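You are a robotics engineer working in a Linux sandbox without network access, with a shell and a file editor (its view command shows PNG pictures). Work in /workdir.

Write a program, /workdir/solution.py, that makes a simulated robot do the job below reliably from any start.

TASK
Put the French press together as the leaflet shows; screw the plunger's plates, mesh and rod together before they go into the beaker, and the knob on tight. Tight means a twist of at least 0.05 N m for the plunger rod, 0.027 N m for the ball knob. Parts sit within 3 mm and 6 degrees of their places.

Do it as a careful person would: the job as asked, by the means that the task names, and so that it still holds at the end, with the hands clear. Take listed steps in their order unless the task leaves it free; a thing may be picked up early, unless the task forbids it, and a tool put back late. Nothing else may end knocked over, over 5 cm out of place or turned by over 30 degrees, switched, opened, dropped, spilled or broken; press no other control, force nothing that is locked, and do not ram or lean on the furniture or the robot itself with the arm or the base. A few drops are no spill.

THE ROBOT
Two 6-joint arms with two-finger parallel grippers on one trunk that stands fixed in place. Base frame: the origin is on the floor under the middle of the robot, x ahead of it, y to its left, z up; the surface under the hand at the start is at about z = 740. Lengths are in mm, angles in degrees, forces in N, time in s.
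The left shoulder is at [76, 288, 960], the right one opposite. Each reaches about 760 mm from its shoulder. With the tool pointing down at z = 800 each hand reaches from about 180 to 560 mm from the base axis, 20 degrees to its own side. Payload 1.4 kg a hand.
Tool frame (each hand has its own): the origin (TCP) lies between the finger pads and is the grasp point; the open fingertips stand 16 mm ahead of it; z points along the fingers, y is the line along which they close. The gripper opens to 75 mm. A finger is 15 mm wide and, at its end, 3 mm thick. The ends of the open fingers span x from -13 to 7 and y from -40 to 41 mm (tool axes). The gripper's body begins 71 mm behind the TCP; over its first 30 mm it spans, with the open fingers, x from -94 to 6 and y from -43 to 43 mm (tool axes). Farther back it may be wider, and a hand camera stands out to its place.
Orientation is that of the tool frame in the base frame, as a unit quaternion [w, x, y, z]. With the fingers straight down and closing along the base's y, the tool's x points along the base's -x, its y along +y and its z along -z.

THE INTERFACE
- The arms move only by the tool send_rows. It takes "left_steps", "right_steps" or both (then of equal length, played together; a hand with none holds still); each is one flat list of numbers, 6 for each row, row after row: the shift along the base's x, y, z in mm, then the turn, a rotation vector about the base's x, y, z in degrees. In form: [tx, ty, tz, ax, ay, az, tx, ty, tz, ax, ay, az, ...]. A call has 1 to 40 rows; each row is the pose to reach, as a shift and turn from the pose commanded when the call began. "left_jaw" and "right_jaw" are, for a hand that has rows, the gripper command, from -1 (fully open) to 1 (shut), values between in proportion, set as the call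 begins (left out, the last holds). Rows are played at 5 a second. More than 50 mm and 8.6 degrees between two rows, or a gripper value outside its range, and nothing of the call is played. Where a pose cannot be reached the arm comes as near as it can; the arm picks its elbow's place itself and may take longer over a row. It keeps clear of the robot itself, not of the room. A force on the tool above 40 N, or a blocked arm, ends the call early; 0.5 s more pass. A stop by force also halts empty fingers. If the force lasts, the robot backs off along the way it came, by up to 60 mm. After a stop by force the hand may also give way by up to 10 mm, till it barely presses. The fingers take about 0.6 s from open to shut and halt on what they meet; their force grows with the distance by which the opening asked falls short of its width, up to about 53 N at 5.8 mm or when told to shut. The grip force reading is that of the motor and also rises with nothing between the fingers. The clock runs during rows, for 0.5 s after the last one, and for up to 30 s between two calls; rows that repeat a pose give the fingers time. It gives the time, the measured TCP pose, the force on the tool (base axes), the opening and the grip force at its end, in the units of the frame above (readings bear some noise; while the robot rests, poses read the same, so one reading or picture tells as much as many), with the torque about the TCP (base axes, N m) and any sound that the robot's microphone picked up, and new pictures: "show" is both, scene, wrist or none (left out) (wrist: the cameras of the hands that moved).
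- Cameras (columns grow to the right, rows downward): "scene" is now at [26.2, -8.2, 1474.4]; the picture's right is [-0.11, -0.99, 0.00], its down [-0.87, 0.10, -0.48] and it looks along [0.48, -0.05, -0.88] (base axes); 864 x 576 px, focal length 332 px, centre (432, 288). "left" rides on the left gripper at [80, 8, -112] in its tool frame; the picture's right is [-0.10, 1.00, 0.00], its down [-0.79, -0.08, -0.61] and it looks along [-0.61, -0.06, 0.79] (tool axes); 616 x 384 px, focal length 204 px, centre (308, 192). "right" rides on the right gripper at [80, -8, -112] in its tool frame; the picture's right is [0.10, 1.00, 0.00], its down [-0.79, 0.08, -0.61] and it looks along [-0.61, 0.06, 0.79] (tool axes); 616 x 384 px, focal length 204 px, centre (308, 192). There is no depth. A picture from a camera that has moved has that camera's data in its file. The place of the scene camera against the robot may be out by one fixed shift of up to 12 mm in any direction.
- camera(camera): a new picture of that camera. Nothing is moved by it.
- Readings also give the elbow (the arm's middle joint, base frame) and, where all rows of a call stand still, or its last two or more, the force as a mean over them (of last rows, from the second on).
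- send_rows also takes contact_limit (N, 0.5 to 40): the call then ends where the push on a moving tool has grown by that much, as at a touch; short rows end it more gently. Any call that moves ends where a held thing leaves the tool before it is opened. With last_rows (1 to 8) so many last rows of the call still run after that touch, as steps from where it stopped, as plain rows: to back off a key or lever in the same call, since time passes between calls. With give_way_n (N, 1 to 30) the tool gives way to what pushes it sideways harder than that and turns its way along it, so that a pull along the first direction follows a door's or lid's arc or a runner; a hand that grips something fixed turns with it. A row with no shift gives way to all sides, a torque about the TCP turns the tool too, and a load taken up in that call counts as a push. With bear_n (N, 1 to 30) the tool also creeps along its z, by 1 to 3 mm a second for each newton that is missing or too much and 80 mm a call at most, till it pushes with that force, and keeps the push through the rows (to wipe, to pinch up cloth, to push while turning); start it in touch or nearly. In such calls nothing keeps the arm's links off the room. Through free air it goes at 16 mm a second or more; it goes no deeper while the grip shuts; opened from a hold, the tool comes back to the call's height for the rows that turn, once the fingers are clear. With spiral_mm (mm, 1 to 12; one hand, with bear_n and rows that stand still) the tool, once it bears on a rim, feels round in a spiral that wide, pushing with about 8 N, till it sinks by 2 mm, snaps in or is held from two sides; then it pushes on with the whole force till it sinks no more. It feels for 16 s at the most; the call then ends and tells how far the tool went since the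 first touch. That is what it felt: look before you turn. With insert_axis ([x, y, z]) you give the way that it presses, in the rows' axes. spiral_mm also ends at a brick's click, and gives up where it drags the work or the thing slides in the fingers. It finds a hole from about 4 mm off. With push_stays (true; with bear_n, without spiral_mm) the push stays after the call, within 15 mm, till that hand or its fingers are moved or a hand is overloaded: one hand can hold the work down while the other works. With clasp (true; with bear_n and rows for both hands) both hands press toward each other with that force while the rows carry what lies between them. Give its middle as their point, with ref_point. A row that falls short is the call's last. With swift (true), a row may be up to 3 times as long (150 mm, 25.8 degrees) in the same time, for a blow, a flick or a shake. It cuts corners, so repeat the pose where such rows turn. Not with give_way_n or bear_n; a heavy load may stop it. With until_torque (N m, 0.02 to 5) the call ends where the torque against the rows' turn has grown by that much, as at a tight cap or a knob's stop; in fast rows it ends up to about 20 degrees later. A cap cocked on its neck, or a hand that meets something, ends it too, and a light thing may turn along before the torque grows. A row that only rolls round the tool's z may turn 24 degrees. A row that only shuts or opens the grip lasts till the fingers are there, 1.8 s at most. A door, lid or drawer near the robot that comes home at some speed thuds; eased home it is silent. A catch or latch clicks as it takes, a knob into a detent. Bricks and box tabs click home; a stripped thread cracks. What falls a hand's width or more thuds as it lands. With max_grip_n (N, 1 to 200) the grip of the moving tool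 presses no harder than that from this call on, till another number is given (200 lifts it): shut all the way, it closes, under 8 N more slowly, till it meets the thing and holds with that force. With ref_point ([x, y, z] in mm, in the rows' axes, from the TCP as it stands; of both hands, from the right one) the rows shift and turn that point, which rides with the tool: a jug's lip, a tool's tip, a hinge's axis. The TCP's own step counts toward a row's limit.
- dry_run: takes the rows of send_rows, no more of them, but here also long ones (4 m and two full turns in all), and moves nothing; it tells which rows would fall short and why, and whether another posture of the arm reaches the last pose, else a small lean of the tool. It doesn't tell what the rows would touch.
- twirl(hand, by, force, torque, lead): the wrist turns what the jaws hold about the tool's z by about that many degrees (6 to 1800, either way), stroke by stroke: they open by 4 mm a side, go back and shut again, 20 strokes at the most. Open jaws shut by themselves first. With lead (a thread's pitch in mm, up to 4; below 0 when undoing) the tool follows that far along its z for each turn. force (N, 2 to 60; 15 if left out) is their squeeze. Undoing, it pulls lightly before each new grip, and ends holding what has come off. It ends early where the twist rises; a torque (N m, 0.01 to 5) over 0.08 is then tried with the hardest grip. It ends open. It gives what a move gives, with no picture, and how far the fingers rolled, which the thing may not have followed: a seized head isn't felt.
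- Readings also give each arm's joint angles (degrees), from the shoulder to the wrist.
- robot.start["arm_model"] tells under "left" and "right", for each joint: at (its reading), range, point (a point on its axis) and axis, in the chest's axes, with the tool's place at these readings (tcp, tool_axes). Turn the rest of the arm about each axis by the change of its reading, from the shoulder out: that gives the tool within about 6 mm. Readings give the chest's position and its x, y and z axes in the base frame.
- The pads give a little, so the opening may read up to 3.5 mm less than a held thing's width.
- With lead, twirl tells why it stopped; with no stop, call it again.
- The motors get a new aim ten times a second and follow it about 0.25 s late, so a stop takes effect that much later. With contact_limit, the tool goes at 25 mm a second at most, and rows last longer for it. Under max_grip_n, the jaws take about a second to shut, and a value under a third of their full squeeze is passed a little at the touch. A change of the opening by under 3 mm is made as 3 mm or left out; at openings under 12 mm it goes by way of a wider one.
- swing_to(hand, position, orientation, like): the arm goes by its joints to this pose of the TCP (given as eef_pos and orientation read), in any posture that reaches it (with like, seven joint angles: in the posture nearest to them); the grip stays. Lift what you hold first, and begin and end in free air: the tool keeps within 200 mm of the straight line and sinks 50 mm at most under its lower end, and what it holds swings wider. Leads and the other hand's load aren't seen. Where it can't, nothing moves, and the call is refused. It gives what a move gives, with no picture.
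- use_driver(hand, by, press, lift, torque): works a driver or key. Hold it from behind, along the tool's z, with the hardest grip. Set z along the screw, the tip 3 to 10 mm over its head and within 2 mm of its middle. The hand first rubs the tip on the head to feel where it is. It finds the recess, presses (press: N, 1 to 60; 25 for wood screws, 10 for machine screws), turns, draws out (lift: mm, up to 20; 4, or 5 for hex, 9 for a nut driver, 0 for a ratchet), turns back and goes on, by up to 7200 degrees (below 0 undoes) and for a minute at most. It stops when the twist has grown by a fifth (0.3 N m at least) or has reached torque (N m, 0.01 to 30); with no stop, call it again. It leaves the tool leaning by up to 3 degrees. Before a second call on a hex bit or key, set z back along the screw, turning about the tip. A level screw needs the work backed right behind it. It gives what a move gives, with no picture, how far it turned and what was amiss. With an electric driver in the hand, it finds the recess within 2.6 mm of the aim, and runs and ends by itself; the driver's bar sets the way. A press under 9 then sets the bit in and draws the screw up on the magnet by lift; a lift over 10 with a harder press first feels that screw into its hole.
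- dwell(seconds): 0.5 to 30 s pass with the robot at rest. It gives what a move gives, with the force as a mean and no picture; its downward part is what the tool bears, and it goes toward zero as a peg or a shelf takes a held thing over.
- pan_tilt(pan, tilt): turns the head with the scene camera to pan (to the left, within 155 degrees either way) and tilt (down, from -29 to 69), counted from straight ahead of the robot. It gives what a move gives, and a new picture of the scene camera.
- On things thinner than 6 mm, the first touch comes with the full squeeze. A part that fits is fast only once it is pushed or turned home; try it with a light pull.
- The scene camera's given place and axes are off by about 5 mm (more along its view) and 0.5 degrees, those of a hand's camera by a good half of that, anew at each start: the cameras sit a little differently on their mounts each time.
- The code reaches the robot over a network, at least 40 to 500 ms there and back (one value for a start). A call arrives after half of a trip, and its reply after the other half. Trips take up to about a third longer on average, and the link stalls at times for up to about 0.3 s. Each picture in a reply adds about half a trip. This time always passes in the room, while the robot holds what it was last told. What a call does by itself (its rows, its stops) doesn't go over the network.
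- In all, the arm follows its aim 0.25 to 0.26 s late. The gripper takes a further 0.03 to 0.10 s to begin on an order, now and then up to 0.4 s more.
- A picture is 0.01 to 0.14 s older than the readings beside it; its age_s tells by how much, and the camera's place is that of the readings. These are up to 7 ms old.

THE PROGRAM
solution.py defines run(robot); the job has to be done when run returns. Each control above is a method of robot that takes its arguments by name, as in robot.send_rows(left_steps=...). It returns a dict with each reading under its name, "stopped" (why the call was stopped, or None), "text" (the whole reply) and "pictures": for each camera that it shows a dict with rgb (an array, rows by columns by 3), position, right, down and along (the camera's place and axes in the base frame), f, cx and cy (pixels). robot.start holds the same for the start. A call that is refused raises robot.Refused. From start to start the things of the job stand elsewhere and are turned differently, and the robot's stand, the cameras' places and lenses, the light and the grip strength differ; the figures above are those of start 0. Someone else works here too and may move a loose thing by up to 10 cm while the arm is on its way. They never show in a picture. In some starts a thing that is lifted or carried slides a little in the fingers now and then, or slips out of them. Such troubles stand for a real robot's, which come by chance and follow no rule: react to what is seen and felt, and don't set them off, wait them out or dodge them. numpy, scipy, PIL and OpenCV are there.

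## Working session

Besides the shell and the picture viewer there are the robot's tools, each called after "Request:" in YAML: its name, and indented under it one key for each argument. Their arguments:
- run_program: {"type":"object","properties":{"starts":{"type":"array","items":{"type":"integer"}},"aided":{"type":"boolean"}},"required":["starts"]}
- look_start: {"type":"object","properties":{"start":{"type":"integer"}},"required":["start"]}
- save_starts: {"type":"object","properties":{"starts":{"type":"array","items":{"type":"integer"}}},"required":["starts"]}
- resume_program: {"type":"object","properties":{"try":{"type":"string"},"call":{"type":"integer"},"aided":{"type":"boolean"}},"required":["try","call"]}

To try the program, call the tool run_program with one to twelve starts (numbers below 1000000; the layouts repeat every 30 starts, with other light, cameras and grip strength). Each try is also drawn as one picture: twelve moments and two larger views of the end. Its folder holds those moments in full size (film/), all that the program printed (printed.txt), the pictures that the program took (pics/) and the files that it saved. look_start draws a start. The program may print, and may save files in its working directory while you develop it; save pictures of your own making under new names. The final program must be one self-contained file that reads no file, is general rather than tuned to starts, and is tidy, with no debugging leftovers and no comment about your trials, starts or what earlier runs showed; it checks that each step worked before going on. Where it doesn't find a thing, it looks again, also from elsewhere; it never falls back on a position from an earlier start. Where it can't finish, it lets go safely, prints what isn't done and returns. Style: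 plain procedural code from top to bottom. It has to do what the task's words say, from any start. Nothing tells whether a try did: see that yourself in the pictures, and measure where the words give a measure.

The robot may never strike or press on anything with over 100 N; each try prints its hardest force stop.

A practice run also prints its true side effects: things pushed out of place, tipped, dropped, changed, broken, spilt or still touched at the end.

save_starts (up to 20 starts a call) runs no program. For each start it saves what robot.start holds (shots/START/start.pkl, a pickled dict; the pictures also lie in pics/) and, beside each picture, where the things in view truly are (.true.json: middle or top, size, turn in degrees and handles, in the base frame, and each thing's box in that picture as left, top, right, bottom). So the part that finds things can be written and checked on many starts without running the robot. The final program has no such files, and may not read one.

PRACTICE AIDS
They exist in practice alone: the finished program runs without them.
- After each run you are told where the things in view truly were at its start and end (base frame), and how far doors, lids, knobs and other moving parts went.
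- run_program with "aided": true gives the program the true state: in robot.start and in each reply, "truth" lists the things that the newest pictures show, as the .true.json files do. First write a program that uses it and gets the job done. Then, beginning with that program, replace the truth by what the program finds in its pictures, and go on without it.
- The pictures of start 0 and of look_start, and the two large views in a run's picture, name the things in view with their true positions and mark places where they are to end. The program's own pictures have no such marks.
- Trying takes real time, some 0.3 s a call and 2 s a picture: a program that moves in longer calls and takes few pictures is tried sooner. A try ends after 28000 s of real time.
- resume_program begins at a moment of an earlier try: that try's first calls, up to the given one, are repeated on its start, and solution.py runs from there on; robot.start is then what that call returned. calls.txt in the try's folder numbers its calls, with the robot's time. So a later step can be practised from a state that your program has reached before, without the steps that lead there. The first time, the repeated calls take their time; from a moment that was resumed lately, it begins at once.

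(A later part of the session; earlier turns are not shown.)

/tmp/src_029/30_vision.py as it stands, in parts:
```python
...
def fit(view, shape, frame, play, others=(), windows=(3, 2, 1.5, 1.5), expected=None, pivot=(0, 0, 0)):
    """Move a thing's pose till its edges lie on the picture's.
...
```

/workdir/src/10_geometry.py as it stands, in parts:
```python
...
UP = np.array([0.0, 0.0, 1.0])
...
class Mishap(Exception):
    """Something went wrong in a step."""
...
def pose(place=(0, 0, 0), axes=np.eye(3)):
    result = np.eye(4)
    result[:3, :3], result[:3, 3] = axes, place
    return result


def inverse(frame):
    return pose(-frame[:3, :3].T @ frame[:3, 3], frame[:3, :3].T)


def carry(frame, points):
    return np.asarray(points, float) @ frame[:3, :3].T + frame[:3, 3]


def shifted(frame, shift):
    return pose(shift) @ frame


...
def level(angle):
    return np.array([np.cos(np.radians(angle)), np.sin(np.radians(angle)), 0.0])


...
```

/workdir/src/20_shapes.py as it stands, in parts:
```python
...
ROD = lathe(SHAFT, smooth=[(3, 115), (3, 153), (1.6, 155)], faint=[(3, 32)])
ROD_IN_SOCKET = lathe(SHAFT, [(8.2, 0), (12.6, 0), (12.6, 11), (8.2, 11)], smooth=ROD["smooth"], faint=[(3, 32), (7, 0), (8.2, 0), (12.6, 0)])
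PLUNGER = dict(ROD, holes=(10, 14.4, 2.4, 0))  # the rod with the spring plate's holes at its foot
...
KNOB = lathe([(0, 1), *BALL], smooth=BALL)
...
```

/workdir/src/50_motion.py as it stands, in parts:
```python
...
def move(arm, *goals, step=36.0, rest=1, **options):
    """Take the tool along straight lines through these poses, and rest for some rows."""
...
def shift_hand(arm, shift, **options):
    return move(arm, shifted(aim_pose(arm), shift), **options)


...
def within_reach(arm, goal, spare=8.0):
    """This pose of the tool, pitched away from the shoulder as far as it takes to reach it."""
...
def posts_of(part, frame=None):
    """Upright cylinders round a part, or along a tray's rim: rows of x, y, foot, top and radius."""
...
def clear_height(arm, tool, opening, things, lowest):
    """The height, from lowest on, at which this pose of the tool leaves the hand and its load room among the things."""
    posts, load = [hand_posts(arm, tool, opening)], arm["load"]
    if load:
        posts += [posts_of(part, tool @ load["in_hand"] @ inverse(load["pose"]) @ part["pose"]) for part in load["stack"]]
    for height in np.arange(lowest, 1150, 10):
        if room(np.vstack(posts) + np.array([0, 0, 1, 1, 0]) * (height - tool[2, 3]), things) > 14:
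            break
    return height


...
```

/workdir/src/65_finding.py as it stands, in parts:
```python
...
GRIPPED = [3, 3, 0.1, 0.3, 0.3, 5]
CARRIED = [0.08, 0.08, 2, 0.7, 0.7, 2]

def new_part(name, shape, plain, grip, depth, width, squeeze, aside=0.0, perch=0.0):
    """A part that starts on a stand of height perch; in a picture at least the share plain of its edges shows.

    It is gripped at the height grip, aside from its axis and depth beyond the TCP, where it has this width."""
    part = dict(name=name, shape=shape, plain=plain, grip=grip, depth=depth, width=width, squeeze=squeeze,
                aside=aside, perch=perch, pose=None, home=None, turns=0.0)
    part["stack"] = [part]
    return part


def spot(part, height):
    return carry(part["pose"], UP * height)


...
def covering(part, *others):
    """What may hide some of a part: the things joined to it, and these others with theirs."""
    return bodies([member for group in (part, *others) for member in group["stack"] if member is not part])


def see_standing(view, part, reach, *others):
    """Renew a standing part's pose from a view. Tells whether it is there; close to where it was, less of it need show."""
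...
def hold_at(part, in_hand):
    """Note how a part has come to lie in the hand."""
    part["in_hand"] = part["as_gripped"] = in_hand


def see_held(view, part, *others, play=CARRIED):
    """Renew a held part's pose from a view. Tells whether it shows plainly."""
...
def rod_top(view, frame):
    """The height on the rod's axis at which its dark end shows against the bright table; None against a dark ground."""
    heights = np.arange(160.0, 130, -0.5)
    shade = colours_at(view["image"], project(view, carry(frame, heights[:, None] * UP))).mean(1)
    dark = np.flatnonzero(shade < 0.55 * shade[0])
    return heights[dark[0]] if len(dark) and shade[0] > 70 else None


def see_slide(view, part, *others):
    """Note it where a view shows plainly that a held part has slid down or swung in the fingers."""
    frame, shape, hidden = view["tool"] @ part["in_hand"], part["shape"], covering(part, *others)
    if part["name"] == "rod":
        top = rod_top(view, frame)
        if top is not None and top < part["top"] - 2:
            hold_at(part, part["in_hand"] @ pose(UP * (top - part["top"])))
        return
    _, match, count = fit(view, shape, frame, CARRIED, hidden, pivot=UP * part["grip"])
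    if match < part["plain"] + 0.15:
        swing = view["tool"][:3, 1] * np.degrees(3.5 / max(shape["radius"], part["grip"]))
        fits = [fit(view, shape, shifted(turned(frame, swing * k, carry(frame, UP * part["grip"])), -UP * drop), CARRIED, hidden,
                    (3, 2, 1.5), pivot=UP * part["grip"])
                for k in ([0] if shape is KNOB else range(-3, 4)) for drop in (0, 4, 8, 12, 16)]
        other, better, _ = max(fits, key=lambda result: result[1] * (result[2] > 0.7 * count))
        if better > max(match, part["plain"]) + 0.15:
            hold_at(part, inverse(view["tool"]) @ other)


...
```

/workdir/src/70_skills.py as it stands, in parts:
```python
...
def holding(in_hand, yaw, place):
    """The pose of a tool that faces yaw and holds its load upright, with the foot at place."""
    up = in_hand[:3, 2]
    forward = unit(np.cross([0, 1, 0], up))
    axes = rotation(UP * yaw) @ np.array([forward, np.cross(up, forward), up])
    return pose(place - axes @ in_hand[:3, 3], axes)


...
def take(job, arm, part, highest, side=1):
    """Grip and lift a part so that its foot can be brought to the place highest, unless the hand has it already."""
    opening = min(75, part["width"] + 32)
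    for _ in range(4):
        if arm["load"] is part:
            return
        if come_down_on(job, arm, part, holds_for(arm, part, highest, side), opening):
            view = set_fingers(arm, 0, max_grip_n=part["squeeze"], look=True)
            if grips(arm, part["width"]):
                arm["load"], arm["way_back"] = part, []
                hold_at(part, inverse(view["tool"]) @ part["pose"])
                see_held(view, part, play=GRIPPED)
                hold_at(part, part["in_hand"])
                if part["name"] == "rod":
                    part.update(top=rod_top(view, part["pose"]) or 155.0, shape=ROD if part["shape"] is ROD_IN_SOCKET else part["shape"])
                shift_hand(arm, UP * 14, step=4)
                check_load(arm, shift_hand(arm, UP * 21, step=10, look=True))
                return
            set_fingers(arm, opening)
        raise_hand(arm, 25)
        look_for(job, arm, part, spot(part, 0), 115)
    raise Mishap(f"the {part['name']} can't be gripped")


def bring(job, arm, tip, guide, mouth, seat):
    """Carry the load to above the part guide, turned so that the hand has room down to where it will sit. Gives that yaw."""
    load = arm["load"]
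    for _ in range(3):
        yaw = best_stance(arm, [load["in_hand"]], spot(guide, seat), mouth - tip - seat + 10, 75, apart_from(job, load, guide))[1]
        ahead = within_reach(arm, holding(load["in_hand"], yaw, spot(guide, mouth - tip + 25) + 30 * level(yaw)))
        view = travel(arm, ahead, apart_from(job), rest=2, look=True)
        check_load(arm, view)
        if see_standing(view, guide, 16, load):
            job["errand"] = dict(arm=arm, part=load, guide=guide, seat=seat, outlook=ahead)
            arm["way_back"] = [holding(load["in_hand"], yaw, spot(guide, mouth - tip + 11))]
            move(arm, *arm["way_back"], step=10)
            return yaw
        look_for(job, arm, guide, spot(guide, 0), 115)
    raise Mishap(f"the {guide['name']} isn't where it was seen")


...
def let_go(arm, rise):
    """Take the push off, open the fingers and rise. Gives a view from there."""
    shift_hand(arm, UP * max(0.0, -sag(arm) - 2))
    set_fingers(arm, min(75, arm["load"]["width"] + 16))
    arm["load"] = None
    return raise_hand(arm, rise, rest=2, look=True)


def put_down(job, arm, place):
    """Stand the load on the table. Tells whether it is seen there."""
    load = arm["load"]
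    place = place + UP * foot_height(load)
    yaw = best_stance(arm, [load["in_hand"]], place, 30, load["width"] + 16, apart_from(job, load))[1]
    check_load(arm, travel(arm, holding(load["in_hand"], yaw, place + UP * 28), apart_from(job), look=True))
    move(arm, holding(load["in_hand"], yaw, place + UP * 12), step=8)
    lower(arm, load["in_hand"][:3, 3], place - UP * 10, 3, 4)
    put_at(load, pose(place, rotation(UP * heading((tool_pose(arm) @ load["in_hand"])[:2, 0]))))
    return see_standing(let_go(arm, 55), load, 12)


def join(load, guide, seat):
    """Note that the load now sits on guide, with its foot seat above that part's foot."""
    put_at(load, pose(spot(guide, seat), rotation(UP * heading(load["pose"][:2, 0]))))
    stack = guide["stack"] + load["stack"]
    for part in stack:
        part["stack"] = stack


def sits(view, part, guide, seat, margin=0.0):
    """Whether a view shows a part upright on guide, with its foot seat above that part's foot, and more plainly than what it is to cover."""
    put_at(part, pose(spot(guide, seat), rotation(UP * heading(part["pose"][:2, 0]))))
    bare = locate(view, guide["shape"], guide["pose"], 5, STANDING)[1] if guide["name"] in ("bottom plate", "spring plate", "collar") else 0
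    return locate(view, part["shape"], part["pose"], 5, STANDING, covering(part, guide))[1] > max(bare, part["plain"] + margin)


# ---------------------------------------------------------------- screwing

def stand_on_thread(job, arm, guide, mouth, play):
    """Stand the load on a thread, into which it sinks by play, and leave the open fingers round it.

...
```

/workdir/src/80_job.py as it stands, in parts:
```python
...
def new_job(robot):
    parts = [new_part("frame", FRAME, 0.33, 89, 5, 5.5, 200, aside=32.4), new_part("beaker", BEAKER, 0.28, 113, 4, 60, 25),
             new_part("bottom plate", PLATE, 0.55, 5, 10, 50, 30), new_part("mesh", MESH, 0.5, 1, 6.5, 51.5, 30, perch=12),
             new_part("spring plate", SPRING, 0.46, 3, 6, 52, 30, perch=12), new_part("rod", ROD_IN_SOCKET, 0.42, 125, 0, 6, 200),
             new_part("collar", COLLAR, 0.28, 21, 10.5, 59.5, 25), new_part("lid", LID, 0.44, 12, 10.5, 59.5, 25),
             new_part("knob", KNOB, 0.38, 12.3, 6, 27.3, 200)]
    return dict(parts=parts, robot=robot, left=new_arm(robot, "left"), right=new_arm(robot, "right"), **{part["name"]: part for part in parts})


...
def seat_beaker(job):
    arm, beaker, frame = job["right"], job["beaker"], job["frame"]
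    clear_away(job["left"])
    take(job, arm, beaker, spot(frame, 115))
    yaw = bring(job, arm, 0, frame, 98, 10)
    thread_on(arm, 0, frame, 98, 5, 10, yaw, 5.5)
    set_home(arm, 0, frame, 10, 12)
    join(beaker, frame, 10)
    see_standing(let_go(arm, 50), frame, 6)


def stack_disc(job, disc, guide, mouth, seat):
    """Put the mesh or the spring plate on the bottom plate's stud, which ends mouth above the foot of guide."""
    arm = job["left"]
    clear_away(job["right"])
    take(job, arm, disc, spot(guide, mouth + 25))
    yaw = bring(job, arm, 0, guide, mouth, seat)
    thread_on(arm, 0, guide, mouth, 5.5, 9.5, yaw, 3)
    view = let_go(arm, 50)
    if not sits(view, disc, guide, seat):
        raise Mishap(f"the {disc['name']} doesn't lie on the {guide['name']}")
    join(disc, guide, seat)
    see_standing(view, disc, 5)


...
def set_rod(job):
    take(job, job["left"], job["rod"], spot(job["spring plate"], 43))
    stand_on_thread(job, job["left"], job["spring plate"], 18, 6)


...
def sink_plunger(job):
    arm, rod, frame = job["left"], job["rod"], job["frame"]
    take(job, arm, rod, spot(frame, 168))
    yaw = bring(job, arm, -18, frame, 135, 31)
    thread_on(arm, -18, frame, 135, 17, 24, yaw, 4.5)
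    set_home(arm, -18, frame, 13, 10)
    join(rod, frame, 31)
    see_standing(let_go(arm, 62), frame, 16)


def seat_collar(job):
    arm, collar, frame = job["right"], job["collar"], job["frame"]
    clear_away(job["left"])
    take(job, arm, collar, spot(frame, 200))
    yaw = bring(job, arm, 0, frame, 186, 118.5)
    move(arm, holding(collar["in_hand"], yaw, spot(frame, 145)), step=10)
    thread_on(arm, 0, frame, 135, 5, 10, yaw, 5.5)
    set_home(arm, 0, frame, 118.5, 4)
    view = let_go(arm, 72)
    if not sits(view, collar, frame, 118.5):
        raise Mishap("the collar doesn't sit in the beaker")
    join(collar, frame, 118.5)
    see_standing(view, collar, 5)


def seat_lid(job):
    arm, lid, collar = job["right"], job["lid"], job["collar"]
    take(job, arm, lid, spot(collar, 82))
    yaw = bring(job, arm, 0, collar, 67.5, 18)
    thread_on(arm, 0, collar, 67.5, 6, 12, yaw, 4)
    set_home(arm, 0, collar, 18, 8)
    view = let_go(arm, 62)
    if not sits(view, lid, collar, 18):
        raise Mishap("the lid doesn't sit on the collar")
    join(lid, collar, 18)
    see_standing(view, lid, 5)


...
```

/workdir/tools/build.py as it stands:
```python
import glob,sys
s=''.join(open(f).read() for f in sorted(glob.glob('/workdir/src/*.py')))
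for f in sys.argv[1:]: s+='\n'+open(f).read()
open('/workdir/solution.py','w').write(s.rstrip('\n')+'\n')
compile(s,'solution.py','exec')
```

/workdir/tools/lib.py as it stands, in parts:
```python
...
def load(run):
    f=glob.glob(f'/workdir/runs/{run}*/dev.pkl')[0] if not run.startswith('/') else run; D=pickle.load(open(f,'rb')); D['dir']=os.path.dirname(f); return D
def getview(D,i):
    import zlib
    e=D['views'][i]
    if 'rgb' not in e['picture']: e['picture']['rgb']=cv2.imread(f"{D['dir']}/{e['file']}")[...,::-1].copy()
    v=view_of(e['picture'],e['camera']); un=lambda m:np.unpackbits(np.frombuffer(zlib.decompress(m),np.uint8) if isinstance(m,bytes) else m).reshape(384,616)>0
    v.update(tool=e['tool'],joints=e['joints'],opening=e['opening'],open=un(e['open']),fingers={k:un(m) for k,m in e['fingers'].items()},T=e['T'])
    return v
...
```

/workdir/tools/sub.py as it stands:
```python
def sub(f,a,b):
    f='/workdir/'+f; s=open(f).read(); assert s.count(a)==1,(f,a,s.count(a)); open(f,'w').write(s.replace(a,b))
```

```bash
cd /workdir && for k in SEAT_BEAKER SINK_PLUNGER; do echo $k; for r in runs/0[23][891]_*; do grep -B4 "\] $k" $r/log.txt | awk '/feel_down/{f=$5} /stand frame/{s=$0; sub(/.* m /,"",s); split(s,a," "); m=a[1] (s~/NO!/?"NO":"")} END{if(m)printf "%s/%s ",f,m}'; done; echo; done; for k in SEAT_COLLAR SEAT_LID; do echo $k; for r in runs/0[23][891]_*; do grep -B6 "\] $k" $r/log.txt | awk '/feel_down/{f=$5} END{if(f)printf "%s ",f}'; done; echo; done; grep -n "STACK_SPRING" -A32 runs/031_start98/log.txt | cut -c1-170
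```

```text
SEAT_BEAKER
9.85/0.53 10.92/0.56 10.37/0.58 10.25/0.68 11.35/0.61 10.52/0.48 10.24/0.54 10.85/0.63 13.22/0.62 10.51/0.59 9.97/0.61 13.12/0.69 15.51/0.5 11.09/0.65 12.68/0.56 10.32/0.6 10.47/0.62 11.45/0.69 11.62/0.47 16.3/0.57 11.56/0.62 10.39/0.6 15.56/0.65 10.3/0.6 10.58/0.68 13.73/0.39 10.82/0.61 9.38/0.53 10.9/0.57 10.34/0.61 11.34/0.62 10.87/0.66 11.1/0.55 10.24/0.65 10.33/0.66 9.3/0.56 
SINK_PLUNGER
14.33/0.62 14.43/0.65 15.46/0.58 14.03/0.66 14.85/0.68 13.94/0.67 14.35/0.55 13.7/0.57 15.25/0.71 14.16/0.63 16.23/0.69 14.79/0.65 13.96/0.62 14.17/0.47 16.04/0.78 14.88/0.67 15.49/0.66 13.77/0.61 15.36/0.61 15.19/0.67 19.76/0.46 15.42/0.68 13.16/0.57 14.42/0.68 11.46/0.56 15.34/0.71 15.8/0.65 14.27/0.48 15.0/0.66 15.67/0.62 15.1/0.75 17.7/0.21NO 13.37/0.64 14.01/0.65 15.55/0.67 
SEAT_COLLAR
118.85 118.93 121.15 118.68 119.84 117.78 120.12 118.69 118.89 119.94 117.96 120.03 120.48 121.6 123.02 121.88 121.95 120.94 121.36 120.88 123.19 120.92 120.11 122.48 120.96 121.42 120.68 121.35 121.14 123.46 123.9 120.53 124.05 118.72 
SEAT_LID
18.06 18.51 18.37 19.24 17.89 19.72 17.37 19.22 18.61 18.07 17.97 18.22 19.44 19.28 21.23 18.05 20.29 19.19 21.97 19.15 18.62 19.4 21.71 18.58 23.78 22.44 22.34 19.32 20.64 19.73 19.27 20.22 20.72 
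118:[209 395] STACK_SPRING_PLATE  
119-[209 395] best_stance pitch 3 twist 0
120-[210 400]   v66 stand rod [458.1 147.9 744. ] m 0.64 81  y 0 dz -2.9 | 457 149 744 t0 y-91
121-[211 401]   v67 stand rod [458.5 148.5 744. ] m 0.58 92  y 0 dz -1.9 | 457 149 744 t0 y-91
122-[216 407]   v68 stand rod [458.8 148.8 744. ] m 0.63 103  y 0 dz -1.6 | 457 149 744 t0 y-91
123-[217 409]   v69 held rod [458.8 148.5 744. ] m 0.73 62  in [  4.   -0.7 123.4] [-2.9  0.2] lean 0.0 op 4.6 | 457 149 744 t0 y-91
124-[219 412]   v70 held rod [458.  149.2 774.3] m 0.59 51  in [  4.    0.1 124.3] [-2.9 -0.1] lean 0.4 op 4.6 | 457 149 775 t0 y-92
125-[219 412] take rod  
126-[219 412] best_stance pitch 3 twist 0
127-[220 415]   v71 held rod [490.6 230.  800.4] m 0.7 51  in [  3.9  -0.  123.4] [-2.9 -0.1] lean 0.1 op 4.6 | 489 229 800 t0 y-80
128-[220 415]   v71 stand spring plate [459.9 237.6 756. ] m 0.99 85  y -168 dz -1.3 | 458 237 756 t0 y-23
129-[222 417]   v72 held rod [459.9 237.8 779.3] m 0.73 52  in [  3.6  -0.5 124.4] [-2.7  0.1] lean 0.5 op 4.6 | 458 237 780 t1 y-80
130-[222 417]   v72 stand spring plate [460.4 237.7 756. ] m 0.95 69  y -167 dz -0.5 | 458 237 756 t0 y-23
131-[227 422]   v73 held rod [462.  242.3 781.6] m 0.66 52  in [  3.8  -0.6 124.4] [-2.8  0.1] lean 0.3 op 4.6 | 460 241 782 t0 y-80
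132-[227 422]   v73 stand spring plate [460.3 238.1 756. ] m 0.98 68  y -131 dz 0.0 | 458 237 756 t0 y-23
133-[232 428]   v74 held rod [462.4 243.1 781.7] m 0.57 52  in [  3.8  -0.7 124.4] [-2.8  0.2] lean 0.3 op 4.6 | 461 243 783 t0 y-80
134-[232 428]   v74 stand spring plate [460.1 237.8 756. ] m 0.96 70  y -130 dz -0.6 | 458 237 756 t0 y-23
135-[237 433]   v75 held rod [462.4 243.2 781.7] m 0.56 52  in [  3.8  -0.7 124.4] [-2.8  0.2] lean 0.3 op 4.6 | 461 243 783 t0 y-81
136-[237 433]   v75 stand spring plate [460.1 237.6 756. ] m 0.97 69  y -95 dz -0.2 | 458 237 756 t0 y-23
137-[242 438]   v76 held rod [460.2 242.8 780.3] m 0.66 52  in [  3.8  -0.8 124.5] [-2.8  0.2] lean 0.5 op 4.6 | 459 243 781 t1 y-81
138-[242 438]   v76 stand spring plate [460.  237.1 756. ] m 0.92 69  y -94 dz 0.1 | 458 237 756 t0 y-23
139-[245 442] feel_down spring plate 23.55 
140-[247 444]   v77 held rod [460.1 239.5 780. ] m 0.79 52  in [  4.   -0.6 124.3] [-2.9  0.1] lean 0.5 op 4.6 | 459 241 781 t1 y-81
141-[247 444]   v77 stand spring plate [460. 236. 756.] m 0.97 67  y -94 dz -0.5 | 458 237 756 t0 y-23
142-[252 449]   v78 held rod [460.9 236.  785.4] m 0.67 52  in [  3.8  -0.5 124. ] [-2.8  0.1] lean 0.3 op 4.6 | 459 236 786 t0 y-81
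143-[252 449]   v78 stand spring plate [460.2 236.9 756. ] m 0.95 71  y -94 dz -0.6 | 458 237 756 t0 y-23
144-[256 453]   v79 held rod [460.2 237.  785.3] m 0.68 51  in [  4.   -0.2 123.5] [-2.9 -0. ] lean 0.4 op 4.6 | 459 236 785 t0 y-81
145-[256 453]   v79 stand spring plate [459.9 237.4 756. ] m 0.92 71  y -94 dz -0.4 | 458 237 756 t0 y-23
146-[263 462] feel_down spring plate 13.12 
147-[263 462] thread_on spring plate 10.44 
148-[263 462] !!! set_rod Mishap("the rod doesn't meet its thread") 
149-[267 467] RECOVER False 
150-[267 467] take rod  
```

```bash
cd /workdir && cat > /tmp/plslide.py <<'E'
exec(open('/workdir/tools/lib.py').read())
def trial(view,frame,hidden):
    _,match,count=fit(view,PLUNGER,frame,CARRIED,hidden,pivot=UP*115)
    if match>=0.57: return f"{match:.2f}"
    fits=[fit(view,PLUNGER,shifted(frame,-UP*drop),CARRIED,hidden,(3,2,1.5),pivot=UP*115) for drop in range(0,33,4)]
    other,better,_=max(fits,key=lambda r:r[1]*(r[2]>0.7*count))
    return f"{match:.2f}>{better:.2f}"+(f"[{(frame-other)[2,3]:.0f}]" if better>max(match,.42)+.15 else '')
for run in sorted(glob.glob('/workdir/runs/0[23][91]_*'))[1::2]:
    try: D=load(os.path.basename(run))
    except Exception: continue
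    ids=[i for i,e in enumerate(D['views']) if any(x[2] and x[0]=='plunger rod' for x in e['fits'])]
    if not ids: continue
    first=[i for i in ids if i-1 not in ids][-1]; out=[]
    for i in (first+1,first+2,first+3):
        if i not in ids: continue
        fr=[x for x in D['views'][i]['fits'] if x[2]][0][1]; v=getview(D,i)
        out.append(' '.join(trial(v,shifted(fr,UP*s),[]) for s in (0,12,24)))
    print(os.path.basename(run)[-3:],' | '.join(out))
E
python3 /tmp/plslide.py
```

```text
t66 0.77 0.30>0.80[9] 0.23>0.80[21] | 0.70 0.27>0.71[10] 0.25>0.71[22] | 0.70 0.25>0.71[10] 0.25>0.71[22]
t68 0.82 0.35>0.86[9] 0.30>0.86[21] | 0.86 0.47>0.85[11] 0.34>0.85[23] | 0.81 0.44>0.83[10] 0.27>0.83[22]
t73 0.84 0.39>0.85[10] 0.23>0.85[22] | 0.84 0.43>0.86[10] 0.27>0.86[22] | 0.82 0.37>0.85[10] 0.19>0.85[22]
t75 0.79 0.38>0.80[14] 0.29>0.80[26] | 0.70 0.41>0.71[12] 0.33>0.71[24] | 0.69 0.33>0.71[10] 0.30>0.71[22]
t79 0.83 0.41>0.86[9] 0.27>0.86[21] | 0.77 0.38>0.81[10] 0.25>0.81[22] | 0.78 0.41>0.82[10] 0.25>0.82[22]
t81 0.74 0.32>0.74[12] 0.24>0.74[24] | 0.77 0.30>0.77[12] 0.28>0.77[24] | 0.79 0.26>0.81[12] 0.24>0.81[24]
100 0.80 0.42>0.80[12] 0.25>0.80[24] | 0.72 0.32>0.75[14] 0.28>0.75[26] | 0.72 0.39>0.72[12] 0.33>0.72[24]
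t90 0.85 0.59 0.41>0.86[27] | 0.80 0.48>0.81[10] 0.38>0.81[22] | 0.90 0.58 0.34>0.90[24]
t92 0.72 0.41>0.79[10] 0.25>0.79[22] | 0.69 0.37>0.77[10] 0.32>0.77[22] | 0.77 0.32>0.81[10] 0.20>0.81[22]
t94 0.88 0.46>0.90[12] 0.32>0.90[24] | 0.93 0.49>0.94[12] 0.42>0.94[24] | 0.94 0.38>0.93[12] 0.36>0.93[24]
t96 0.86 0.49>0.87[14] 0.35>0.87[26] | 0.85 0.40>0.85[12] 0.31>0.85[24] | 0.86 0.34>0.86[12] 0.37>0.86[24]
t98 0.81 0.41>0.79[12] 0.25>0.79[24] | 0.39>0.38 0.28>0.41 0.29>0.41 | 0.34>0.40 0.27>0.41 0.24>0.41
```

```bash
cd /workdir && cat > /tmp/e.py <<'E'
exec(open('tools/sub.py').read())
F='src/65_finding.py'; K='src/70_skills.py'; J='src/80_job.py'; M='src/50_motion.py'
sub(F,'''def new_part(name, shape, plain, grip, depth, width, squeeze, aside=0.0, perch=0.0):''','''def new_part(name, shape, plain, grip, depth, width, squeeze, aside=0.0, perch=0.0, slack=10):''')
sub(F,'''    It is gripped at the height grip, aside from its axis and depth beyond the TCP, where it has this width."""''','''    It is gripped at the height grip, aside from its axis and depth beyond the TCP, where it has this width.
    It can slide down by slack and still be held."""''')
sub(F,'aside=aside, perch=perch, pose=None','aside=aside, perch=perch, slack=slack, pose=None')
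sub(F,'np.arange(160.0, 130, -0.5)','np.arange(160.0, 112, -0.5)')
sub(F,'''    frame, shape, hidden = view["tool"] @ part["in_hand"], part["shape"], covering(part, *others)
    if part["name"] == "rod":
        top = rod_top(view, frame)
        if top is not None and top < part["top"] - 2:
            hold_at(part, part["in_hand"] @ pose(UP * (top - part["top"])))
        return
    _, match, count = fit(view, shape, frame, CARRIED, hidden, pivot=UP * part["grip"])
    if match < part["plain"] + 0.15:
''','''    top = rod_top(view, view["tool"] @ part["in_hand"]) if part["name"] == "rod" else None
    if top and top < part["top"] - 2:
        hold_at(part, part["in_hand"] @ pose(UP * (top - part["top"])))
    frame, shape, hidden = view["tool"] @ part["in_hand"], part["shape"], covering(part, *others)
    _, match, count = fit(view, shape, frame, CARRIED, hidden, pivot=UP * part["grip"])
    if match < part["plain"] + 0.15 and shape is not ROD:
''')
sub(F,'''for k in ([0] if shape is KNOB else range(-3, 4)) for drop in (0, 4, 8, 12, 16)]''','''for k in ([0] if shape is KNOB or shape is PLUNGER else range(-3, 4)) for drop in range(0, part["slack"] + 7, 4)]''')
sub(M,'''        posts += [posts_of(part, tool @ load["in_hand"] @ inverse(load["pose"]) @ part["pose"]) for part in load["stack"]]
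''','''        motion = shifted(tool @ load["in_hand"] @ inverse(load["pose"]), -UP * load["slack"])
        posts += [posts_of(part, motion @ part["pose"]) for part in load["stack"]]
''')
sub(K,'shift_hand(arm, UP * 21, step=10, look=True)','shift_hand(arm, UP * (11 + part["slack"]), step=10, look=True)')
sub(K,'spot(guide, mouth - tip + 25) + 30 * level(yaw)','spot(guide, mouth - tip + 15 + load["slack"]) + 30 * level(yaw)')
sub(K,'''            move(arm, *arm["way_back"], step=10)
''','''            move(arm, within_reach(arm, shifted(arm["way_back"][0], UP * load["slack"])), *arm["way_back"], step=10)
''')
sub(K,'holding(load["in_hand"], yaw, place + UP * 28)','holding(load["in_hand"], yaw, place + UP * (18 + load["slack"]))')
sub(K,'''

# ---------------------------------------------------------------- screwing
''','''

def leave_on(arm, guide, seat, rise):
    """Let go of the load, and make sure that it sits on guide."""
    load = arm["load"]
    view = let_go(arm, rise)
    if not sits(view, load, guide, seat):
        raise Mishap(f"the {load['name']} doesn't sit on the {guide['name']}")
    join(load, guide, seat)
    see_standing(view, load, 5)


def leave_in(arm, guide, seat, rise):
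    """Let go of the load, which has been felt to rest inside guide, and make sure that this has stayed in its place."""
    load = arm["load"]
    if not see_standing(let_go(arm, rise), guide, 16):
        raise Mishap(f"the {guide['name']} has moved under the {load['name']}")
    join(load, guide, seat)


# ---------------------------------------------------------------- screwing
''')
sub(J,'ROD_IN_SOCKET, 0.42, 125, 0, 6, 200),','ROD_IN_SOCKET, 0.42, 125, 0, 6, 200, slack=30),')
sub(J,'''    join(beaker, frame, 10)
    see_standing(let_go(arm, 50), frame, 6)
''','''    leave_in(arm, frame, 10, 50)
''')
sub(J,'''    view = let_go(arm, 50)
    if not sits(view, disc, guide, seat):
        raise Mishap(f"the {disc['name']} doesn't lie on the {guide['name']}")
    join(disc, guide, seat)
    see_standing(view, disc, 5)
''','''    leave_on(arm, guide, seat, 50)
''')
sub(J,'''    join(rod, frame, 31)
    see_standing(let_go(arm, 62), frame, 16)
''','''    leave_in(arm, frame, 31, 62)
''')
sub(J,'''    view = let_go(arm, 72)
    if not sits(view, collar, frame, 118.5):
        raise Mishap("the collar doesn't sit in the beaker")
    join(collar, frame, 118.5)
    see_standing(view, collar, 5)
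''','''    leave_on(arm, frame, 118.5, 72)
''')
sub(J,'''    view = let_go(arm, 62)
    if not sits(view, lid, collar, 18):
        raise Mishap("the lid doesn't sit on the collar")
    join(lid, collar, 18)
    see_standing(view, lid, 5)
''','''    leave_on(arm, collar, 18, 62)
''')
sub(J,'spot(job["spring plate"], 43)','spot(job["spring plate"], 60)')
sub(J,'take(job, arm, rod, spot(frame, 168))','take(job, arm, rod, spot(frame, 195))')
E
python3 /tmp/e.py; python3 tools/build.py; python3 tools/names.py | grep -v unused; grep -h -B1 "held rod" runs/031_start98/log.txt | tail -12 | cut -c1-170; grep -h "best_stance" -A1 runs/0[23][91]_*/log.txt | grep -B1 "stand rod" | grep best | awk '{print $5}' | sort -n | uniq -c | tr '\n' ';'
```

```text
[438 867]   v112 held rod [488.3 256.  787.1] m 0.4 140 NO! in [ 38.5   2.8 104.4] [-21.2  -0.5] lean 1.1 op 4.7 | 488 253 787 t1 y32
--
[438 867] best_stance pitch 22 twist 0
[439 872]   v113 held rod [364.5 -44.1 908.2] m 0.35 130 NO! in [ 38.5   2.8 104.4] [-21.2  -0.5] lean 2.7 op 4.7 | 359 -44 908 t3 y-11
[439 872]   v113 stand frame [340.2 -24.6 740. ] m 0.57 162  y -54 dz -2.6 | 339 -25 740 t0 y-46
[441 875]   v114 held rod [343.9 -20.1 892.2] m 0.3 131 NO! in [ 38.5   2.8 104.4] [-21.2  -0.5] lean 2.3 op 4.7 | 338 -20 892 t2 y-11
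[441 875]   v114 stand frame [340.8 -25.2 740. ] m 0.6 255  y -51 dz -2.5 | 339 -25 740 t0 y-46
[445 879]   v115 held rod [343.2 -22.7 897.1] m 0.37 130 NO! in [ 38.5   2.8 104.4] [-21.2  -0.5] lean 0.9 op 4.7 | 339 -24 897 t1 y-11
[445 879]   v115 stand frame [340.5 -25.5 740. ] m 0.53 246  y -51 dz -2.5 | 339 -25 740 t0 y-46
[450 885]   v116 held rod [342.  -24.2 897.2] m 0.38 130 NO! in [ 38.5   2.8 104.4] [-21.2  -0.5] lean 0.9 op 4.7 | 338 -25 897 t1 y-11
[450 885]   v116 stand frame [340.3 -25.2 740. ] m 0.6 244  y -48 dz -3.8 | 339 -25 740 t0 y-46
[455 891]   v117 held rod [342.2 -24.3 897.3] m 0.3 131 NO! in [ 38.5   2.8 104.4] [-21.2  -0.5] lean 1.0 op 4.7 | 338 -25 897 t1 y-11
     19 0;      3 3;      2 6;      1 9;     10 12;      6 15;      6 18;      1 21;
```

```bash
cd /workdir && grep -h -A14 "SCREW_ROD" runs/031_start98/log.txt | cut -c1-170; cat tools/show.py; python3 tools/show.py 031_start98 400 108 109 110 111 112 113
```

```text
[429 852] SCREW_ROD  r-b -11 k-r -144 | 493 256 762 t0 y32 | 457 -240 744 t0 y-112
[429 852] best_stance pitch 18 twist 0
[430 854]   v108 stand rod [493.7 254.9 762. ] m 0.8 150  y -33 dz -1.3 | 493 256 762 t0 y32
[431 856]   v109 stand rod [493.5 254.8 762. ] m 0.82 156  y 2 dz -1.3 | 493 256 762 t0 y32
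[435 861]   v110 stand rod [494.2 256.5 762. ] m 0.76 168  y 3 dz -1.6 | 493 256 762 t0 y32
[436 864]   v111 held rod [494.4 255.8 762. ] m 0.35 140 NO! in [ 38.5   2.8 104.4] [-21.2  -0.5] lean 0.3 op 4.7 | 492 253 762 t0 y32
[438 867]   v112 held rod [488.3 256.  787.1] m 0.4 140 NO! in [ 38.5   2.8 104.4] [-21.2  -0.5] lean 1.1 op 4.7 | 488 253 787 t1 y32
[438 867] take rod  
[438 867] best_stance pitch 22 twist 0
[439 872]   v113 held rod [364.5 -44.1 908.2] m 0.35 130 NO! in [ 38.5   2.8 104.4] [-21.2  -0.5] lean 2.7 op 4.7 | 359 -44 908 t3 y-11
[439 872]   v113 stand frame [340.2 -24.6 740. ] m 0.57 162  y -54 dz -2.6 | 339 -25 740 t0 y-46
[441 875]   v114 held rod [343.9 -20.1 892.2] m 0.3 131 NO! in [ 38.5   2.8 104.4] [-21.2  -0.5] lean 2.3 op 4.7 | 338 -20 892 t2 y-11
[441 875]   v114 stand frame [340.8 -25.2 740. ] m 0.6 255  y -51 dz -2.5 | 339 -25 740 t0 y-46
[445 879]   v115 held rod [343.2 -22.7 897.1] m 0.37 130 NO! in [ 38.5   2.8 104.4] [-21.2  -0.5] lean 0.9 op 4.7 | 339 -24 897 t1 y-11
[445 879]   v115 stand frame [340.5 -25.5 740. ] m 0.53 246  y -51 dz -2.5 | 339 -25 740 t0 y-46
exec(open('/workdir/tools/lib.py').read())
D=load(sys.argv[1]); size=int(sys.argv[2]); ims=[]
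for a in sys.argv[3:]:
    raw=a.endswith('r'); i=int(a.rstrip('r')); v=getview(D,i); fits={f[0]:f[1] for f in D["views"][i]["fits"]}
    if raw or not fits:
        im=np.ascontiguousarray(np.asarray(D['views'][i]['picture']['rgb'])[::-1,::-1,::-1]); im=cv2.resize(im,None,fx=size/400,fy=size/400,interpolation=cv2.INTER_CUBIC)
    else:
        it=[(SH[n],p) for n,p in fits.items()]
        im=overlay(v,[(s,p,[o for o in it if o[1] is not p]) for s,p in it],size=size,pad=14)
    ims.append(label(im,a))
cv2.imwrite('/workdir/view/a.png',sheet(ims))
```

View /workdir/view/a.png

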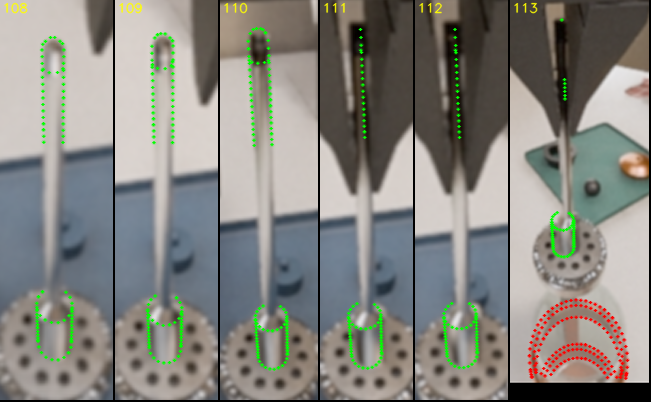

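```bash
cd /workdir && cat > /tmp/e.py <<'E'
exec(open('tools/sub.py').read())
K='src/70_skills.py'
sub(K,'''                arm["load"], arm["way_back"] = part, []
                hold_at(part, inverse(view["tool"]) @ part["pose"])
                see_held(view, part, play=GRIPPED)
                hold_at(part, part["in_hand"])
                if part["name"] == "rod":
                    part.update(top=rod_top(view, part["pose"]) or 155.0, shape=ROD if part["shape"] is ROD_IN_SOCKET else part["shape"])
''','''                arm["load"], arm["way_back"] = part, []
                see_gripped(view, part)
''')
sub('src/65_finding.py','''def see_slide(view, part, *others):''','''def see_gripped(view, part):
    """Note how a standing part lies in the fingers, which have drawn it to their middle in shutting."""
    in_hand = inverse(view["tool"]) @ part["pose"]
    across = carry(in_hand, UP * part["grip"])[1]
    hold_at(part, shifted(in_hand, [0, np.sign(across) * part["aside"] - across, 0]))
    see_held(view, part, play=GRIPPED)
    hold_at(part, part["in_hand"])
    if part["name"] == "rod":
        part.update(top=rod_top(view, part["pose"]) or 155.0, shape=ROD if part["shape"] is ROD_IN_SOCKET else part["shape"])


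def see_slide(view, part, *others):''')
E
python3 /tmp/e.py; python3 tools/build.py; python3 tools/names.py | grep -v unused; for r in runs/031_*; do awk '/ stand /{s=1;next} / held /{if(s&&!seen[$5$6]++){l=$0; sub(/.* in \[/,"",l); split(l,a,/[ \]]+/); y=(a[1]==""?a[3]:a[2]); m=$0; sub(/.* m /,"",m); split(m,b," "); printf "%s %s(%s) ",substr($5,1,3),y,b[1]}; s=0}' $r/log.txt | sed 's/\([a-z]\{3\} [^ ]* \)\1*/\1/g' | cut -c1-200; echo; done | grep . | head -12
```

```text
fra 32.(0.41) bea -0.1(0.59) bea 0.4(0.64) bea 0.2(0.57) mes -0.6(0.55) mes -0.6(0.52) mes -0.6(0.59) spr -0.3(0.86) rod -0.1(0.66) rod -0.5(0.53) rod -0.3(0.57) rod -0.1(0.5) rod 0.2(0.49) rod -0.7(0
fra -32.2(0.3) bea -2.(0.35) bea -0.7(0.44) bea -0.3(0.43) bea -0.2(0.51) bea -0.6(0.43) bea -0.6(0.36) mes -0.4(0.62) mes -0.4(0.59) mes -0.4(0.76) mes -0.4(0.72) mes -0.4(0.68) mes -0.4(0.69) spr -0
fra -31.4(0.73) bea 0.6(0.65) bea 0.5(0.53) bea 0.4(0.55) mes -0.2(0.7) mes -0.1(0.6) mes -0.2(0.73) mes -0.2(0.71) spr -0.3(0.83) rod 0.4(0.7) rod -0.4(0.76) rod -0.6(0.71) rod -0.3(0.8) rod -0.9(0.6
fra -33.5(0.34) bea 0.6(0.55) bea 0.4(0.48) bea 0.2(0.48) bea 0.2(0.57) bea 0.1(0.49) bea 0.1(0.5) mes 0.3(0.51) mes 0.3(0.58) mes 0.3(0.6) spr -0.1(0.76) rod 1.2(0.54) rod 0.6(0.48) rod -0.(0.52) rod
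fra 32.3(0.42) bea -0.2(0.55) bea -0.(0.48) bea 0.3(0.54) bea 0.3(0.52) mes -0.4(0.72) mes -0.4(0.59) mes -0.4(0.62) spr -0.3(0.99) rod 0.1(0.72) rod -0.8(0.72) rod -1.1(0.7) rod -1.(0.52) rod -1.(0.5
fra 31.2(0.5) bea 0.7(0.56) bea 0.8(0.42) bea 0.6(0.42) mes 0.1(0.86) mes 0.1(0.77) mes 0.1(0.76) spr 0.(0.85) rod 0.2(0.74) rod -0.1(0.79) rod -0.5(0.85) rod -0.1(0.66) rod -0.2(0.76) rod 0.1(0.78) r
fra 35.1(0.33) bea -0.8(0.52) bea -0.9(0.5) bea -0.9(0.45) bea -1.(0.44) bea -1.(0.48) bea -0.9(0.46) mes -0.1(0.78) mes -0.1(0.77) mes -0.1(0.79) spr 0.(0.77) rod 0.2(0.75) rod -0.1(0.74) rod -0.9(0.
fra 34.(0.43) bea -1.(0.62) bea -1.(0.54) bea -0.9(0.64) bea -1.(0.59) mes -0.3(0.75) mes -0.2(0.71) mes -0.2(0.66) spr -0.3(0.89) rod 0.4(0.71) rod 0.1(0.63) rod 0.(0.65) rod -0.6(0.73) rod 0.(0.63) 
fra 32.7(0.65) bea -0.6(0.54) bea -0.7(0.54) bea -0.8(0.57) bea -0.8(0.59) bea -0.5(0.56) mes -0.3(0.69) mes -0.3(0.68) mes -0.3(0.65) mes -0.3(0.62) spr -0.1(0.91) rod -0.2(0.7) rod 0.2(0.63) rod 0.4
fra 32.2(0.62) bea -0.9(0.42) bea 0.2(0.37) bea 0.3(0.36) mes 1.3(0.51) mes 1.3(0.44) mes 1.3(0.4) mes 1.3(0.42) mes 1.3(0.39) mes 1.3(0.42) spr -0.5(0.3) rod 0.(0.78) rod 0.5(0.61) rod 0.2(0.56) rod 
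fra -32.8(0.49) bea 0.(0.64) bea -0.2(0.62) bea 0.1(0.57) mes 1.6(0.52) mes 1.6(0.51) mes 1.6(0.49) mes 1.6(0.47) mes 1.6(0.51) mes 1.6(0.5) mes 1.6(0.51) spr -0.3(0.98) rod -0.7(0.73) rod -0.5(0.73) 
fra -32.4(0.42) bea 0.2(0.53) bea -0.1(0.58) bea -0.(0.6) mes 0.5(0.77) mes 0.5(0.73) mes 0.5(0.77) mes 0.5(0.7) spr -0.(0.8) rod 0.1(0.82) rod -0.9(0.63) rod -0.6(0.63) rod -0.3(0.7) rod -0.2(0.62) r
```

```bash
cd /workdir && python3 tools/build.py tools/hooks.py
```

```text
(no output)
```

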